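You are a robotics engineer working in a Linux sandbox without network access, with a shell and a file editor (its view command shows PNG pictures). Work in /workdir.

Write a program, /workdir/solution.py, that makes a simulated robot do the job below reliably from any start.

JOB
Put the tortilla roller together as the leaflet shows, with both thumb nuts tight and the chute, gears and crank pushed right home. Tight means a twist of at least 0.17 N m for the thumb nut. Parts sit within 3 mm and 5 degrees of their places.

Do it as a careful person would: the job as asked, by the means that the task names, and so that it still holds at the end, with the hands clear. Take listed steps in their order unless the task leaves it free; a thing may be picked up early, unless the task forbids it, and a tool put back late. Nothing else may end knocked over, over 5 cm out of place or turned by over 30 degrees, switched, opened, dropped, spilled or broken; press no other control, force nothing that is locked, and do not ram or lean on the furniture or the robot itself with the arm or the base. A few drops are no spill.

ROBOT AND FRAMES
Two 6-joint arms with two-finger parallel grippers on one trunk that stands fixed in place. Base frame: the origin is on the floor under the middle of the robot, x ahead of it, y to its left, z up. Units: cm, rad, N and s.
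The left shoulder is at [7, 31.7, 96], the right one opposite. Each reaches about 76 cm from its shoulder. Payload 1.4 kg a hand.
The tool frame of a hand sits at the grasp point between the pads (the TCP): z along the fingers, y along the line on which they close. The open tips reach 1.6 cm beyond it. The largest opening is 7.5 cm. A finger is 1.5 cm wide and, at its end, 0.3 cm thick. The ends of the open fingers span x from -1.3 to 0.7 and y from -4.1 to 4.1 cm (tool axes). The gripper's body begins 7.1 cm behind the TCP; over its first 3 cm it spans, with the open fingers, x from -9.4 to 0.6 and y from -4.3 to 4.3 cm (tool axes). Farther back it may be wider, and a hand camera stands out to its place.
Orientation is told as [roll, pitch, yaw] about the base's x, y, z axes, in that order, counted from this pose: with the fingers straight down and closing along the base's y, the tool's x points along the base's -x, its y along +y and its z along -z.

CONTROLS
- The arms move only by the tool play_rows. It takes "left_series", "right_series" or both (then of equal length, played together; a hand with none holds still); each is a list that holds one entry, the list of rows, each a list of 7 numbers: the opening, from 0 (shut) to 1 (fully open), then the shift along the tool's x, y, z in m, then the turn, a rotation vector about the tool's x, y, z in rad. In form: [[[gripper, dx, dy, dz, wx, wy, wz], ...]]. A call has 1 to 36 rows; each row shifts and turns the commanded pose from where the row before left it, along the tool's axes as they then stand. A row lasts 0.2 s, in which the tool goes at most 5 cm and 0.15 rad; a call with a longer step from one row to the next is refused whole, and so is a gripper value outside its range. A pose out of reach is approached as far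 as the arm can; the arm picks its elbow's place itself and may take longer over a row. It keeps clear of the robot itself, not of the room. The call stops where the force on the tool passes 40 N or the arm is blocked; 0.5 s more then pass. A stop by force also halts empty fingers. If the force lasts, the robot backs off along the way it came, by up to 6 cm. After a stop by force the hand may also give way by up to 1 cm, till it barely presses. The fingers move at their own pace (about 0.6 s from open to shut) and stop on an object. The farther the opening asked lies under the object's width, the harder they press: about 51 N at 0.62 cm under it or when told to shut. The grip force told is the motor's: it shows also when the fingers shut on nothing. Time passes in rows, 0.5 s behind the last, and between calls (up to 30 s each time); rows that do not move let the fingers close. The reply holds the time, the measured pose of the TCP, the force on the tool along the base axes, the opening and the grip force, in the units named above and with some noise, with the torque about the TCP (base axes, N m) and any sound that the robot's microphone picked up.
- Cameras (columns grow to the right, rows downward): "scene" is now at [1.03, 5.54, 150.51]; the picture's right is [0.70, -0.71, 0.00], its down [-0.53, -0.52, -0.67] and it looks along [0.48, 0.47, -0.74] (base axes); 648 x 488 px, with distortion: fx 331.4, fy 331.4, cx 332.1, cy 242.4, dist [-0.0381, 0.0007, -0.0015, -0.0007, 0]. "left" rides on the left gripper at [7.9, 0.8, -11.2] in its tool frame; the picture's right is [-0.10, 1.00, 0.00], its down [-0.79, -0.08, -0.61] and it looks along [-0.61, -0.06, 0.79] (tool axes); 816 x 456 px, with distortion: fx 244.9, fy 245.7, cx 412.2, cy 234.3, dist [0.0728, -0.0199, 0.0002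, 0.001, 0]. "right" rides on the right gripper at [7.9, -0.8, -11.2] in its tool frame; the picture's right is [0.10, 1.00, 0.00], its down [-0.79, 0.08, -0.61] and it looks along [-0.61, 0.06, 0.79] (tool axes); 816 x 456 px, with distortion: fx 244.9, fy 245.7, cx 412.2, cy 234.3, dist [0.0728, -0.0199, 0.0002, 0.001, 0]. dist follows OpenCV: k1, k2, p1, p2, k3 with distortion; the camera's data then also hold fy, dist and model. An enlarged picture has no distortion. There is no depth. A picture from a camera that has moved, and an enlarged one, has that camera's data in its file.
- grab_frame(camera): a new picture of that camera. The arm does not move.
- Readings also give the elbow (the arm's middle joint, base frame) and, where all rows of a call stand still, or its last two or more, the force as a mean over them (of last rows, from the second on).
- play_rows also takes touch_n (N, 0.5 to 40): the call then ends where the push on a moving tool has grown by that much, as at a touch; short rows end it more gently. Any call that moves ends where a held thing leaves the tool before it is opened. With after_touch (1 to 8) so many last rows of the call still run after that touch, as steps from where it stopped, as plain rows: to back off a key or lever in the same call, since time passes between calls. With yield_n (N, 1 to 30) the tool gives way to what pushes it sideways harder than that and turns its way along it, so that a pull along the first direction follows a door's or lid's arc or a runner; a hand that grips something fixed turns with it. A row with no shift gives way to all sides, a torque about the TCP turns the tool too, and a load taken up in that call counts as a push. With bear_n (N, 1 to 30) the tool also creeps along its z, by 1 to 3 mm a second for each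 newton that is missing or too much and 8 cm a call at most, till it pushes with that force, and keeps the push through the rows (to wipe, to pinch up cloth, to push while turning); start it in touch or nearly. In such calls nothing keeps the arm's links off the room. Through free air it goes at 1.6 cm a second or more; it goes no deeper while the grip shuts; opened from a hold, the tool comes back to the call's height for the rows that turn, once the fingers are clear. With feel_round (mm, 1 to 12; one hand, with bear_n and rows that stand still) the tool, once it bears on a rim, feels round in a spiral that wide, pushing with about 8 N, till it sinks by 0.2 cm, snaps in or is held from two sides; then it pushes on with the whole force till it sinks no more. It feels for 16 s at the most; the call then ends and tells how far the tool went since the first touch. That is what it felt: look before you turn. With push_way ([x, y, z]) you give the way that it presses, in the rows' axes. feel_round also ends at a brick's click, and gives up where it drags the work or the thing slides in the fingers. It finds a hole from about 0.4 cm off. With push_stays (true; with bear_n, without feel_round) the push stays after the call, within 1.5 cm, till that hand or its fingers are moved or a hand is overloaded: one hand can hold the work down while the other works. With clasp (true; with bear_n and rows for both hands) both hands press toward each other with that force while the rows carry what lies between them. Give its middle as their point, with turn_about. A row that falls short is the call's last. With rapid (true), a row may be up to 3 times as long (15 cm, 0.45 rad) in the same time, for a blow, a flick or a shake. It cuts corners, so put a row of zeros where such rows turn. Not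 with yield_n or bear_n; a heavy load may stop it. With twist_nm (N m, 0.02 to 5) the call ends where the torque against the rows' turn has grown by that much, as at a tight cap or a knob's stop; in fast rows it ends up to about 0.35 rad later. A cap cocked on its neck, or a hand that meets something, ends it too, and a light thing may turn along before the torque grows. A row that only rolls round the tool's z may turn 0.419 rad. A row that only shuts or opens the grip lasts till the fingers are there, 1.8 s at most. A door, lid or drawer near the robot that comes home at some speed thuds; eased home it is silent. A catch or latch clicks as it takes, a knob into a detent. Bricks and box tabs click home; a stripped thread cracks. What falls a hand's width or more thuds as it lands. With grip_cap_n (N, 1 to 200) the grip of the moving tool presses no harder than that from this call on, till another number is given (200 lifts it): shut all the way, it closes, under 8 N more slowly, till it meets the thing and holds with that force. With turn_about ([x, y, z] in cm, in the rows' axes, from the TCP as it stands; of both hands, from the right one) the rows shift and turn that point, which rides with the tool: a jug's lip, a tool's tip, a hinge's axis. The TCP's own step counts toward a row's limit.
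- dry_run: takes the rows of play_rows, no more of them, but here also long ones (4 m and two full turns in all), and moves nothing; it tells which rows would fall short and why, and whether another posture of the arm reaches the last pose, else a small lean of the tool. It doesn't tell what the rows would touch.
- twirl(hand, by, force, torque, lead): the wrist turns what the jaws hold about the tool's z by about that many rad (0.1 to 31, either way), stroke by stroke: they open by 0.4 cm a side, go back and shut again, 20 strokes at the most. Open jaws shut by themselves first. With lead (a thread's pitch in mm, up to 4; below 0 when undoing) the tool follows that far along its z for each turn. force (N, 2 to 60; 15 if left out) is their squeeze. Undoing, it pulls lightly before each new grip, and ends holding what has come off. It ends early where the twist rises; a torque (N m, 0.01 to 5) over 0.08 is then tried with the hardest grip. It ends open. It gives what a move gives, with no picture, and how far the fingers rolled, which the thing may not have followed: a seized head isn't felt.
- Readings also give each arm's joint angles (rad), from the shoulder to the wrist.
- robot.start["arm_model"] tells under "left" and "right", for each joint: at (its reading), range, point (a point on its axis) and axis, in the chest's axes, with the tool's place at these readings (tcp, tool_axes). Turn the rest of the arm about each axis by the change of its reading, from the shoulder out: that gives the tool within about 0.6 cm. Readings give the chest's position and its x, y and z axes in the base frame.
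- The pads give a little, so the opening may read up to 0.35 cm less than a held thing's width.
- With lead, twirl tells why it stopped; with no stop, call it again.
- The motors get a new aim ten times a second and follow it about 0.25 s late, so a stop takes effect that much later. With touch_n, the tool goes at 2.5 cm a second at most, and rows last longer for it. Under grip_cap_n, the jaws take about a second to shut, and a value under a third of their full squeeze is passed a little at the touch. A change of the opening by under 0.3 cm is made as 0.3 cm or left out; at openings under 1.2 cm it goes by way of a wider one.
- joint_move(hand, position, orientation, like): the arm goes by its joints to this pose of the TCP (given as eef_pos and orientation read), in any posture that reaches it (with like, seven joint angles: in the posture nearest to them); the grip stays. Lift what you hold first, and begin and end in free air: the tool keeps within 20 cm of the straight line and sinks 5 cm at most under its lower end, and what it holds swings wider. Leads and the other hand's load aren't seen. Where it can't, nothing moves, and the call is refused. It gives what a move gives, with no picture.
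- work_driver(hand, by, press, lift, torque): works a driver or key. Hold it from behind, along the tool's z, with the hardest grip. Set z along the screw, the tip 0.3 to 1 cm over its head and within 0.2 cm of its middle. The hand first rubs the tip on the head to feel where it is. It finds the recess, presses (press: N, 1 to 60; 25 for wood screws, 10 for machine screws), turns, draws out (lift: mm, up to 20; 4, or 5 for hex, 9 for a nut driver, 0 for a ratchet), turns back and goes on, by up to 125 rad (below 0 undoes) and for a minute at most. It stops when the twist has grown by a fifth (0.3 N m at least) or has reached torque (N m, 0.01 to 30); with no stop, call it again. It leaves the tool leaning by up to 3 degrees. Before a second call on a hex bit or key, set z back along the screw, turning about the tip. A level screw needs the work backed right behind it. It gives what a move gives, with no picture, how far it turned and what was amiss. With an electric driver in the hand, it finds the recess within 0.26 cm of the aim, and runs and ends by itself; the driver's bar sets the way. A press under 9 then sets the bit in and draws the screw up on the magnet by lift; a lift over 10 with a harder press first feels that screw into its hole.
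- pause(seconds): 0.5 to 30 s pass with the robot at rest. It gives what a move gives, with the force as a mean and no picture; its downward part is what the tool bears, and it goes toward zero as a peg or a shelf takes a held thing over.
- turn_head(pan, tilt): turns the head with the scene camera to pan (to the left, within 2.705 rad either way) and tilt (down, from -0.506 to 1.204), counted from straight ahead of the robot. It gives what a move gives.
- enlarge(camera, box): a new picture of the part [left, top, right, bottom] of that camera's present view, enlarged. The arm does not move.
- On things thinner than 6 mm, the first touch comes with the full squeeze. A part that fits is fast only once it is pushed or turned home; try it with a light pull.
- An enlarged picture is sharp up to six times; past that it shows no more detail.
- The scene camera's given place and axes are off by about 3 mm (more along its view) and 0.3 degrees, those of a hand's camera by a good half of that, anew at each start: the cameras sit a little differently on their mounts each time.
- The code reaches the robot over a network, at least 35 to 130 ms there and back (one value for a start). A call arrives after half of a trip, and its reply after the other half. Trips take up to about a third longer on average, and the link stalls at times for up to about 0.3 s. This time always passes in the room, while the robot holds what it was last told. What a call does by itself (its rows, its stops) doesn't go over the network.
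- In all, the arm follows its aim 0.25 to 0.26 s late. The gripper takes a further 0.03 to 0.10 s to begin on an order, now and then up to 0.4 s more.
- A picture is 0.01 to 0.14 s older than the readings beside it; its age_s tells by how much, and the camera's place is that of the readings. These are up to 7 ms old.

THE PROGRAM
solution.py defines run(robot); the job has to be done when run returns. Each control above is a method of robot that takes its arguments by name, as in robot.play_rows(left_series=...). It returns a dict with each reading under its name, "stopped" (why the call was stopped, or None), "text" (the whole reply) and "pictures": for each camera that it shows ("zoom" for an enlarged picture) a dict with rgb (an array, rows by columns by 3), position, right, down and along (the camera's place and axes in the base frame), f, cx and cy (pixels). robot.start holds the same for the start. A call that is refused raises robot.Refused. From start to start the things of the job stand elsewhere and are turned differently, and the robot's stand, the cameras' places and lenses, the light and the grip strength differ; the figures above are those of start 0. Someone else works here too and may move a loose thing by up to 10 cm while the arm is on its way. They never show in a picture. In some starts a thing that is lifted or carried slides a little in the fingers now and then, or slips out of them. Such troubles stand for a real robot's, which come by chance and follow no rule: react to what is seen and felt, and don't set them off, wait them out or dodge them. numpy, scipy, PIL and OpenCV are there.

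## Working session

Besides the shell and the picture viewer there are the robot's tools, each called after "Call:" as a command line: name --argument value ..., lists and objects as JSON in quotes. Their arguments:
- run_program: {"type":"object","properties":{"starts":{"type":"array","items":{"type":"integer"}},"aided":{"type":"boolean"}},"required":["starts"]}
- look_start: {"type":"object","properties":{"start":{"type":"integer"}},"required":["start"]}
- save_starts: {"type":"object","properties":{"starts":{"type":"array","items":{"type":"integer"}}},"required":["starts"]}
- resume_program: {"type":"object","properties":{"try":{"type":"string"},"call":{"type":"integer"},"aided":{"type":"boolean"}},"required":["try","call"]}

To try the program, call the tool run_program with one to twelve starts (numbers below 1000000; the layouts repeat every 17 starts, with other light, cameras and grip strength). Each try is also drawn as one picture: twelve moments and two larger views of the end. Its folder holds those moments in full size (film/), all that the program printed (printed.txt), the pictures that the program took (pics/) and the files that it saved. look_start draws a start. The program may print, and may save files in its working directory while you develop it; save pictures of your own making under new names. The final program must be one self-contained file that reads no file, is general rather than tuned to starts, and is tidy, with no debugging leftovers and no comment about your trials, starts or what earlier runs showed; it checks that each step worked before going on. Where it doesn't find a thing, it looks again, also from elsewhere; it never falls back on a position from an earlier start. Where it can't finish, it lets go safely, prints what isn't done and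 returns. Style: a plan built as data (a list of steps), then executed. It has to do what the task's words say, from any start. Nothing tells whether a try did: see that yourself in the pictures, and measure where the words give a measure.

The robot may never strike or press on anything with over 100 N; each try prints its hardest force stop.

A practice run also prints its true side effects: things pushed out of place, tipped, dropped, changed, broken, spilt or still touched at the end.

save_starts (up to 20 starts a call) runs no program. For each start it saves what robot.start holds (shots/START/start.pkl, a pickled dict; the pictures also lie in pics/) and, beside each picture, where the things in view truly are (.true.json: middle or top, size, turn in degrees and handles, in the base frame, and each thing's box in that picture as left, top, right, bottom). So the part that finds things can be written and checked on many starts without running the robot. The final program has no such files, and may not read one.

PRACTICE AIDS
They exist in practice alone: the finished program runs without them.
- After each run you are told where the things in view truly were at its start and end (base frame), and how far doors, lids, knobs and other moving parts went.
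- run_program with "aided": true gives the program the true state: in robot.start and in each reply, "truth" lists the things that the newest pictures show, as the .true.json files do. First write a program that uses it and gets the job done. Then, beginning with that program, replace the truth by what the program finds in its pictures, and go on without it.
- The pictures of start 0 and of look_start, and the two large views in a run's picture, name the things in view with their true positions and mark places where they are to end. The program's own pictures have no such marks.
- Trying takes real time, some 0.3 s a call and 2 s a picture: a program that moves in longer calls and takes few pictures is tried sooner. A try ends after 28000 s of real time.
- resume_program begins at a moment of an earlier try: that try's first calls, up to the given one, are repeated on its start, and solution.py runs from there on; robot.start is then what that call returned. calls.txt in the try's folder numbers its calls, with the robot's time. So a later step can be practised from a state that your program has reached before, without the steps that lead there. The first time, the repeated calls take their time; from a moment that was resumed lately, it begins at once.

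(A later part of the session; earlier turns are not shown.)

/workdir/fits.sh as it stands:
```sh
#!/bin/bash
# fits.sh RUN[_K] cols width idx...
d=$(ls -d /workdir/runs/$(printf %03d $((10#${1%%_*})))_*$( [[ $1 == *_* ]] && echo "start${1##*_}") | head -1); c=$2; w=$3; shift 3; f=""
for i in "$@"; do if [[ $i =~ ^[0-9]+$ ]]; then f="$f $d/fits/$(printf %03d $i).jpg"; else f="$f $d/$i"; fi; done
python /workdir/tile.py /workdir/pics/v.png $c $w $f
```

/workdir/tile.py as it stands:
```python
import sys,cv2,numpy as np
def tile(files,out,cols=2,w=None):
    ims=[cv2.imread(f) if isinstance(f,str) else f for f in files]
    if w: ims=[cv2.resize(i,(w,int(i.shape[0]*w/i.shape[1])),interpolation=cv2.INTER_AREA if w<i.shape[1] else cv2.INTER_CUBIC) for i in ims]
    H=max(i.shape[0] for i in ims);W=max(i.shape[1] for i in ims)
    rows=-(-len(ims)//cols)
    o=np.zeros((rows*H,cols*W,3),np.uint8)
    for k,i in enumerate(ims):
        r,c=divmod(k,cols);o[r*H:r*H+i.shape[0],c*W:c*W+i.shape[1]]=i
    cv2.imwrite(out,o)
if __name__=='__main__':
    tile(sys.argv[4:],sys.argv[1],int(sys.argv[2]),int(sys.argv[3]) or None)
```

```bash
cd /workdir; cat src/f_room.py src/g_plan.py
```

```text
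# ---------------------------------------------------------------- the room, and ways through it

class Trouble(Exception):
    """Something went otherwise than planned."""


class Part:
    def __init__(self, kind, pose=None):
        self.kind, self.pose, self.slot = kind, pose, None
        self.tumbled, self.perched, self.missed_at, self.poor_holds = False, False, [], []

    @property
    def solids(self):
        return placed(self.kind.solids, self.pose)

    @property
    def centre(self):
        return moved(self.pose, self.kind.middle)

    def corners(self, border=0.0):
        return moved(self.pose, corners(self.kind.shape.low - border, self.kind.shape.high + border))


ROBOT_SOLIDS = [box((-20, -41, 0), (16, 41, 89)), rod(8, 89, 160, (-1, 0))]
WORKTOP = [box((-60, -26, -5), (60, 60, -0.3)), box((-80, -80, -74), (-46.4, 60, 120)), box((54, -60, -74), (90, 60, 18))]
BACKDROP = [box((-32, 0, 0), (32, 20, 32), shift(0, 14, 0) @ turn(X, -20 * DEG))]


class Room:
    """Where the frame, the parts and the arms are; `hands` are the arms that are ready for work."""

    def __init__(self, link):
        self.link, self.head, self.arms = link, Head(link), [Arm(link, name) for name in SIDES]
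        self.frame, self.board, self.leaflet = None, Part(BOARD), Part(LEAFLET)
        self.parts = [self.leaflet, self.board, *map(Part, (CHUTE, HOPPER, PLAIN, FORMING, CRANK, BAR, BAR, GEAR, GEAR, NUT, NUT))]
        self.hands, self.carry, self.done = [], None, set()

    def part_in(self, slot):
        return next((part for part in self.parts if part.slot == slot.name), None)

    def ground(self, point):
        on_board = self.board.pose is not None and (np.abs(moved(inverse(self.board.pose), point))[:2] < BOARD.shape.high[:2]).all()
        return TABLE + BOARD_TOP * on_board

    def obstacles(self, arm, without=(), more=()):
        solids = ROBOT_SOLIDS + list(more)
        if self.frame is not None:
            solids = solids + placed(WORKTOP + FRAME_SOLIDS + BACKDROP * (self.leaflet.pose is None), self.frame)
        solids = solids + [solid for part in self.parts if part.pose is not None and part not in without for solid in part.solids]
        return Obstacles(solids + [solid for other in self.arms if arm not in (None, other) for solid in other.solids()])

    def sights(self, without=()):
        return [(part.kind.shape, part.pose) for part in self.parts if part.pose is not None and part not in without]

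    def arm_balls(self):
        balls = [arm.silhouette(arm.angles, arm.opening) for arm in self.arms]
        return np.vstack([centres for centres, _ in balls]), np.concatenate([radii for _, radii in balls]) + 0.25

    def scene(self, points, without=(), least=0.17):
        """A scene picture of these points that knows what stands in the way."""
        view = self.head.look(points, least)
        view.blocked_by, view.balls = self.sights(without), self.arm_balls()
        return view


def clearance(arm, angles, opening, obstacles, load=None, far=2.0, margin=0.0):
    """The least gap between the obstacles and the arm with its load (points in the tool's axes), for a stack of angles.
    All but the fingers count as thicker by the margin."""
    centres, radii = arm.balls(angles, opening)
    radii = radii + margin * (radii >= 1.4)
    least = np.minimum(*((obstacles.distance(centres[..., some, :], far + radii[some].max()) - radii[some]).min(-1)
                         for some in (radii < 1.4, radii >= 1.4)))
    if load is not None:
        tools = links(arm.side, angles)[-1]
        points = load @ np.swapaxes(tools[..., :3, :3], -1, -2) + tools[..., None, :3, 3]
        least = np.minimum(least, obstacles.distance(points, far).min(-1))
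    return least


def raised(arm, angles, up, back):
    """Joint angles with the hand higher and nearer, and leaning forward as far as the wrist needs it."""
    outward = np.array([np.cos(angles[0]), np.sin(angles[0]), 0])
    pose = shift(*(up * Z - back * outward)) @ links(arm.side, angles)[-1]
    options = angles_for(arm.side, np.array([turn(np.cross(outward, Z), lean, pose[:3, 3]) @ pose for lean in np.arange(12) * 0.08]))
    return list(options[arm.slack(options) > 0.04][:1])


def shortest(nodes, free):
    """The shortest way from the first of these joint angles to the second by free straight ways between them, or None."""
    lengths = np.linalg.norm((np.array(nodes)[:, None] - np.array(nodes)) * JOINT_LEVERS, axis=2) + 3
    proven = np.zeros(lengths.shape, bool)
    while (before := dijkstra(lengths, indices=1, return_predecessors=True)[1])[0] >= 0:
        way = [0]
        while way[-1] != 1:
            way.append(before[way[-1]])
        for a, b in zip(way, way[1:]):
            if not proven[a, b] and not free(nodes[a], nodes[b]):
                lengths[a, b] = lengths[b, a] = np.inf
                break
            proven[a, b] = proven[b, a] = True
        else:
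            return [nodes[k] for k in way]
    return None


def roam(arm, start, end, free):
    """Grows a tree of free ways from either end till the two meet. Returns the joint angles on the way between."""
    trees, chance = ([[start]], [[end]]), np.random.default_rng(0)
    for k in range(1500):
        own, other = trees[k % 2], trees[1 - k % 2]
        way = own[int(len(own) * chance.random() ** 0.5)]
        step = way[-1] + chance.normal(size=6) * chance.choice([1.5, 4, 9]) / JOINT_LEVERS
        if arm.slack(step) > 0.04 and free(way[-1], step):
            own.append(way + [step])
            for rest in (min(other, key=lambda rest: norm((rest[-1] - step) * JOINT_LEVERS)), other[-1]):
                if free(step, rest[-1]):
                    return own[-1][1:] + rest[1:]
    return []


def route(arm, start, end, opening, obstacles, load=None, gap_wanted=1.8):
    """A short list of joint angles from start to end with free straight ways between them, or None."""
    ends = np.array([start, end])
    room_at_ends = np.minimum(clearance(arm, ends, opening, obstacles, load), gap_wanted)
    centres_at_ends = arm.balls(ends, opening)[0]

    def free(a, b):
        angles = np.linspace(a, b, int(norm((b - a) * JOINT_LEVERS) / 1.2) + 3)
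        away = np.linalg.norm(arm.balls(angles, opening)[0][:, None, 0] - centres_at_ends[:, 0], axis=2)
        needed = np.minimum((room_at_ends - 0.1 - 0.3 * np.abs(room_at_ends) + 0.15 * away).min(1), gap_wanted)
        return (clearance(arm, angles, opening, obstacles, load) >= needed).all()

    nodes = list(angles_for(arm.side, links(arm.side, ends)[-1] @ shift(z=-6)))
    for angles in (start, end, (start + end) / 2):
        for up, back in ((2, 0), (5, 0), (9, 0), (14, 0), (20, 4), (2, 5), (8, 7), (14, 12), (24, 15)):
            nodes += raised(arm, angles, up, back)
    nodes = [start, end] + [angles for angles in nodes if arm.slack(angles) > 0.04 and free(angles, angles)]
    return shortest(nodes, free) or shortest(nodes + roam(arm, start, end, free), free)


# ---------------------------------------------------------------- choosing an arm and a hold

HOVER, REACH_IN, LET_GO = 4.0, 1.2, 0.7
DETOUR = 7
DOWNWARD = np.diag([-1.0, 1, -1])
RESTING_SPOTS = [(x, y) for x in range(-40, 41, 2) for y in range(-21, 8, 2)]
OFF_THE_TABLE = [box((-60, -60, 0), (60, -24.6, 12)), box((47, -60, 0), (90, 60, 12))]


class Entry:
    """A way to put a part in or down: its poses from where it hovers to where it is let go, and its price."""

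    def __init__(self, poses, cost=0.0, final=True):
        self.poses, self.cost, self.final = np.array(poses), cost, final


# An arm's grip on a part, told for the turn `same` that leaves the part as it is. A hold that is too skewed to
# carry the part comes with the poses through which to drag it.
Hold = collections.namedtuple('Hold', 'cost arm same grip width drag', defaults=[None])


def strain(arm, tools):
    """Joint angles for tool poses (moments last), and a price that rises near the joints' limits."""
    angles = angles_for(arm.side, tools)
    slack = arm.slack(angles).min(-1)
    return angles, np.where((slack > 0.05) & (tools[..., -1, 2, 2] < 0.1), 0.12 / np.maximum(slack, 0.05), np.inf)


def squeeze(gaps):
    return np.where(gaps > 0.04, 0.25 / (np.maximum(gaps, 0) + 0.12), np.inf)


def approach(tools):
    return np.stack([tools, tools @ shift(z=-1.5), tools @ shift(z=-HOVER), shift(z=1.5) @ tools], -3)


def pick_gaps(room, arm, part, pose, angles, widths):
    """How closely the hand passes all things on these approaches to the part at this pose."""
    floor = box((-15, -15, -2), (15, 15, 0), shift(*pose[:2, 3], moved(pose, part.kind.skin)[:, 2].min()))
    obstacles = room.obstacles(None, [part], placed(part.kind.solids, pose) + [floor])
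    return clearance(arm, angles[:, :3], widths[:, None] + REACH_IN, obstacles, margin=0.35).min(1) if len(angles) else np.zeros(0)


def pick_costs(room, arm, part, pose, roughly=False):
    """The price of each of the kind's grips (columns) on the part at this pose, for each of its like turns (rows)."""
    kind = part.kind
    tools = (pose @ kind.alike)[:, None] @ kind.grips
    angles, costs = strain(arm, tools[:, :, None] if roughly else approach(tools))
    if not roughly:
        reached = np.isfinite(costs)
        costs[reached] += squeeze(pick_gaps(room, arm, part, pose, angles[reached], np.broadcast_to(kind.widths, costs.shape)[reached]))
    return costs + kind.costs


def entry_costs(room, arm, part, entry, turns, grips_, widths, roughly=False):
    """The price of the entry for each grip (columns), with the part turned in each of these ways (rows)."""
    tools = np.moveaxis((entry.poses[:, None] @ turns)[:, :, None] @ grips_, 0, 2)
    leaving = tools[:, :, -1:] @ np.array([shift(z=z) for z in (0, -1.5, -3)])
    angles, costs = strain(arm, np.concatenate([tools, leaving], 2))
    openings = np.broadcast_to(widths[:, None] + LET_GO * (np.arange(angles.shape[2]) >= len(entry.poses)), angles.shape[:3])
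    if np.isfinite(costs).any() and not roughly:
        obstacles = room.obstacles(None, [part])
        for moments, weight in ((slice(-3, -2), 1), (slice(None), 0.5)):
            left = np.isfinite(costs)
            if left.any():
                costs[left] += weight * squeeze(clearance(arm, angles[left][:, moments], openings[left][:, moments], obstacles).min(1))
    return costs + entry.cost


class Planner:
    """Finds the cheapest way to bring a part to one of its entries: at once, or by way of a free place on the table."""

    def __init__(self, room, part, entries=(), keep_free=()):
        self.room, self.part, self.kind, self.entries, self.keep_free = room, part, part.kind, entries, keep_free
        self.endings = {}

    def ending(self, arm):
        """What the cheapest entry costs with each grip."""
        if arm not in self.endings:
            kind, costs = self.kind, np.full(len(self.kind.grips), np.inf)
            for entry in self.entries:
                costs = np.minimum(costs, entry_costs(self.room, arm, self.part, entry, kind.alike, kind.grips, kind.widths).min(0))
            self.endings[arm] = costs
        return self.endings[arm]

    def onward(self, pose, roughly):
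        """What it costs to bring the part in from this pose; failing that, to lift and turn it; failing that, to drag it on."""
        goals = np.array([entry.poses[-1] for entry in self.entries] or [pose])[:, None] @ self.kind.alike
        further = 2 * DETOUR + 2 * np.linalg.norm((goals - pose)[..., :3, :3], axis=(2, 3)).min()
        lifted = min((pick_costs(self.room, arm, self.part, pose, roughly) + np.minimum(self.ending(arm), further)).min()
                     for arm in self.room.hands)
        return min(lifted, 5 * DETOUR + 0.5 * min(norm(pose[:2, 3] - (6, 30 * arm.side)) for arm in self.room.hands))

    def gaps(self, poses, flattened_to=np.inf, every=2):
        """How far the part stays from the table's edges and from all that stands on it, at these poses."""
        points = self.kind.skin[::every] @ np.swapaxes(poses[..., :3, :3], -1, -2) + poses[..., None, :3, 3]
        points[..., 2] = TABLE + np.clip(points[..., 2] - TABLE, 0.9, flattened_to)
        more = [*self.keep_free, *placed(OFF_THE_TABLE, self.room.frame)]
        return self.room.obstacles(None, [self.part], more).distance(points, 2.0).min(-1)

    def resting_places(self):
        """Entries that set the part down somewhere free; it costs more to cover a thing, or to stand a gear on its teeth."""
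        rests = self.kind.rests
        if self.kind is GEAR:
            stances = [M @ rests[1] for M in spins(Z, 12)[:3]] + [M @ rests[0] @ spin for M in spins(Z, 8)[:4] for spin in spins(X, 28)[:6:2]]
        else:
            stances = [M @ rest for M in spins(Z, 1 if self.kind is NUT else 12) for rest in rests[:2 if self.kind is CRANK else 1]]
        poses = np.array([self.room.frame @ shift(*spot) @ stance for spot in RESTING_SPOTS for stance in stances])
        poses = np.random.default_rng(0).permutation(poses[self.gaps(poses, every=len(self.kind.skin) // 25 + 1) > 0.7])[:1200]
        gaps = np.minimum(self.gaps(poses), self.gaps(shift(z=4) @ poses))
        covers, rolls = self.gaps(poses, 0.9) < 0, (self.kind is GEAR) & (np.abs(poses[:, 2, 0]) < 0.5)
        prices = 2 / np.maximum(gaps, 0.1) - 1 + 3 * covers + 4 * rolls
        return [Entry([shift(z=3) @ poses[k], poses[k]], prices[k], False) for k in np.flatnonzero(gaps > 0.7)[:700]]

    def drags(self):
        """Entries that move the part a little way, barely lifted."""
        pose, lift, steps = self.part.pose, shift(z=0.4), np.arange(-12, 13, 2)
        drop = TABLE - moved(pose, self.kind.skin)[:, 2].min()
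        ends = np.array([shift(x, y, drop) @ turn(Z, yaw * DEG, self.part.centre) @ pose for x in steps for y in steps for yaw in range(-30, 31, 15)])
        ends = ends[self.gaps(ends) > 0.7]
        ways = np.array([[lift @ between(pose, shift(z=max(-drop, 0)) @ end, share) for share in np.linspace(0, 1, 7)] + [end] for end in ends])
        ways = ways[self.gaps(ways[:, :-1]).min(1) > min(0.5, self.gaps(lift @ pose) - 0.1)] if len(ways) else ways
        return [Entry(way, 0.1 * norm(gap(pose, way[-1]) * [1, 1, 1, 10, 10, 10]), False) for way in ways]

    def best_detour(self, arm, entries, turns, grips_, widths, costs):
        """The cheapest of these entries for grips with these prices, counting what follows: (price, entry, turn, grip)."""
        rough = [(entry_costs(self.room, arm, self.part, entry, turns, grips_, widths, True) + costs).min() for entry in entries]
        rough = [price + self.onward(entry.poses[-1], True) if np.isfinite(price) else price for price, entry in zip(rough, entries)]
        best = (np.inf, None, None, None)
        for k in np.argsort(rough)[:400]:
            if rough[k] + 2.5 >= best[0]:
                break
            prices = entry_costs(self.room, arm, self.part, entries[k], turns, grips_, widths) + costs
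            if np.isfinite(prices.min()) and (price := prices.min() + self.onward(entries[k].poses[-1], False)) < best[0]:
                best = (price, entries[k], *np.unravel_index(prices.argmin(), prices.shape))
        return best

    def dislike(self, tools, near):
        """A price for tool poses that are turned otherwise than `near`, or are like holds that have failed."""
        prices = 0 if near is None else 8 * np.linalg.norm((tools - near)[..., :3, :3], axis=(-2, -1))
        return prices + sum(4 * np.exp(-np.linalg.norm((tools - poor) * [1.5, 1.5, 1.5, 0.3], axis=(-2, -1))) for poor in self.part.poor_holds)

    def skewed_grips(self, arm, near):
        """Searches round the usual grips for pinches that fit where those don't: their tool poses, widths and prices."""
        kind, chance, tip = self.kind, np.random.default_rng(0), 1.1
        seeds = ((self.part.pose @ kind.alike)[:, None] @ kind.grips).reshape(-1, 4, 4)
        which, skews = chance.integers(len(seeds), size=30000), chance.normal(size=(30000, 3)) * 0.35
        for spread in (0.15, 0.1, 0.05, 0.03, 0.02):
            usual, tools = seeds[which], seeds[which]
            tools[:, :3, :3] = Rotation.from_rotvec(skews).as_matrix() @ usual[:, :3, :3]
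            tools[:, :3, 3] += tip * (usual - tools)[:, :3, 2]
            skew = np.arccos(np.clip((usual[:, :3, 1] * tools[:, :3, 1]).sum(1), 0.5, 1))
            widths = (kind.widths[which % len(kind.grips)] + tip * np.sin(skew)) / np.cos(skew)
            angles, prices = strain(arm, approach(tools))
            prices += 4 * skew ** 2 + 12 * (tools - usual)[:, 2, 1] ** 2 + self.dislike(tools, near)
            prices[(skew > 0.85) | (widths + REACH_IN > WIDEST)] = np.inf
            reached = np.isfinite(prices)
            gaps = pick_gaps(self.room, arm, self.part, self.part.pose, angles[reached], widths[reached])
            prices[reached] += np.where(gaps > 0.04, 2 * squeeze(gaps), 100 - 20 * gaps)
            best = np.argsort(prices)[:40]
            skews = np.repeat(skews[best], 60, axis=0) + chance.normal(size=(2400, 3)) * spread
            which = np.repeat(which[best], 60)
        best = best[prices[best] < 100]
        return tools[best], widths[best], prices[best]

    def hold(self, arms, near=None):
        """The cheapest hold on the lying part, or None; with `near`, one that is turned much like this tool pose."""
        kind, pose, picks, holds = self.kind, self.part.pose, {}, []
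        if self.entries and not any(np.isfinite(self.ending(arm)).any() for arm in self.room.hands):
            raise Trouble(f'no hand can put the {kind.name} in its place')
        for arm in arms:
            picks[arm] = pick_costs(self.room, arm, self.part, pose) + self.dislike((pose @ kind.alike)[:, None] @ kind.grips, near)
            costs = picks[arm] + self.ending(arm)
            same, which = np.unravel_index(costs.argmin(), costs.shape)
            holds.append(Hold(costs.min(), arm, kind.alike[same], kind.grips[which], kind.widths[which]))
        for arm, costs in picks.items():
            if costs.min() + DETOUR + 4 < min(hold.cost for hold in holds):
                some = np.argsort(costs, axis=None)[:min(np.isfinite(costs).sum(), 60)]
                same, which = np.unravel_index(some, costs.shape)
                price, _, _, k = self.best_detour(arm, self.resting_places(), kind.alike, kind.alike[same] @ kind.grips[which],
                                                  kind.widths[which], costs.flat[some])
                if k is not None:
                    holds.append(Hold(price + DETOUR, arm, kind.alike[same[k]], kind.grips[which[k]], kind.widths[which[k]]))
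        for arm in arms if np.isinf(min(hold.cost for hold in holds)) else ():
            tools, widths, costs = self.skewed_grips(arm, near)
            if len(tools):
                price, entry, _, k = self.best_detour(arm, self.drags(), np.eye(4)[None], inverse(pose) @ tools, widths, costs)
                if k is not None:
                    holds.append(Hold(price + DETOUR, arm, np.eye(4), inverse(pose) @ tools[k], widths[k], entry.poses))
        return min((hold for hold in holds if np.isfinite(hold.cost)), key=lambda hold: hold.cost, default=None)

    def entry(self, carry, rest_first=False):
        """The cheapest entry for the part as it truly lies in the hand."""
        grip, width, turns = inverse(carry.held)[None], np.array([carry.width]), self.kind.alike
        price, entry, same = np.inf, None, None
        if not rest_first:
            prices = np.array([entry_costs(self.room, carry.arm, self.part, one, turns, grip, width)[:, 0] for one in self.entries])
            k, same = np.unravel_index(prices.argmin(), prices.shape)
            price, entry = prices.min(), self.entries[k]
        if price > DETOUR + 4:
            detour = self.best_detour(carry.arm, self.resting_places(), turns, grip, width, 0)
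            if detour[0] + DETOUR < price:
                price, entry, same = detour[:3]
        if np.isinf(price):
            raise Trouble(f'the {self.kind.name} can be brought nowhere with this grip')
        return Entry(entry.poses @ turns[same], entry.cost, entry.final)


def viewpoints(room, arm, target, distances, gap_wanted):
    """Joint angles from which the hand's camera sees the target just past the fingers, and where the camera then is."""
    bearing = np.arctan2(target[1] - 30 * arm.side, target[0] - 6)
    turns = np.array([(bearing + swing, -lean, roll) for swing in np.arange(-3, 4) * 0.4 for lean in np.arange(0, 1.5, 0.2)
                      for roll in np.arange(-4, 5) * 0.4])
    axes = Rotation.from_euler('ZYZ', turns).as_matrix() @ DOWNWARD
    tools = np.tile(np.eye(4), (len(distances), len(axes), 1, 1))
    tools[..., :3, :3] = axes
    for k, distance in enumerate(distances):
        tools[k, :, :3, 3] = target - axes @ (arm.mount[:3, 3] + distance * np.array([-0.33, 0, 0.944]))
    angles = angles_for(arm.side, tools.reshape(-1, 4, 4))
    angles = angles[arm.slack(angles) > 0.15]
    angles = angles[clearance(arm, angles, WIDEST, room.obstacles(arm), far=gap_wanted + 1) > gap_wanted] if len(angles) else angles
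    return angles, (links(arm.side, angles)[-1] @ arm.mount)[:, :3, 3]
```

```bash
cd /workdir; ./fits.sh 45_5 2 800 58 59 62 end.png; head -c 1500 runs/045_start5/calls.txt | tail -5; ls runs/045_start5/film
```

```text
75 124.1 s enlarge
76 125.3 s play_rows
77 127.3 s play_rows
78 132.0 s play_rows
79 132.0 s00_0s.png
01_27s.png
02_42s.png
03_69s.png
04_86s.png
05_111s.png
06_124s.png
07_148s.png
08_181s.png
09_215s.png
10_240s.png
11_258s.png
```

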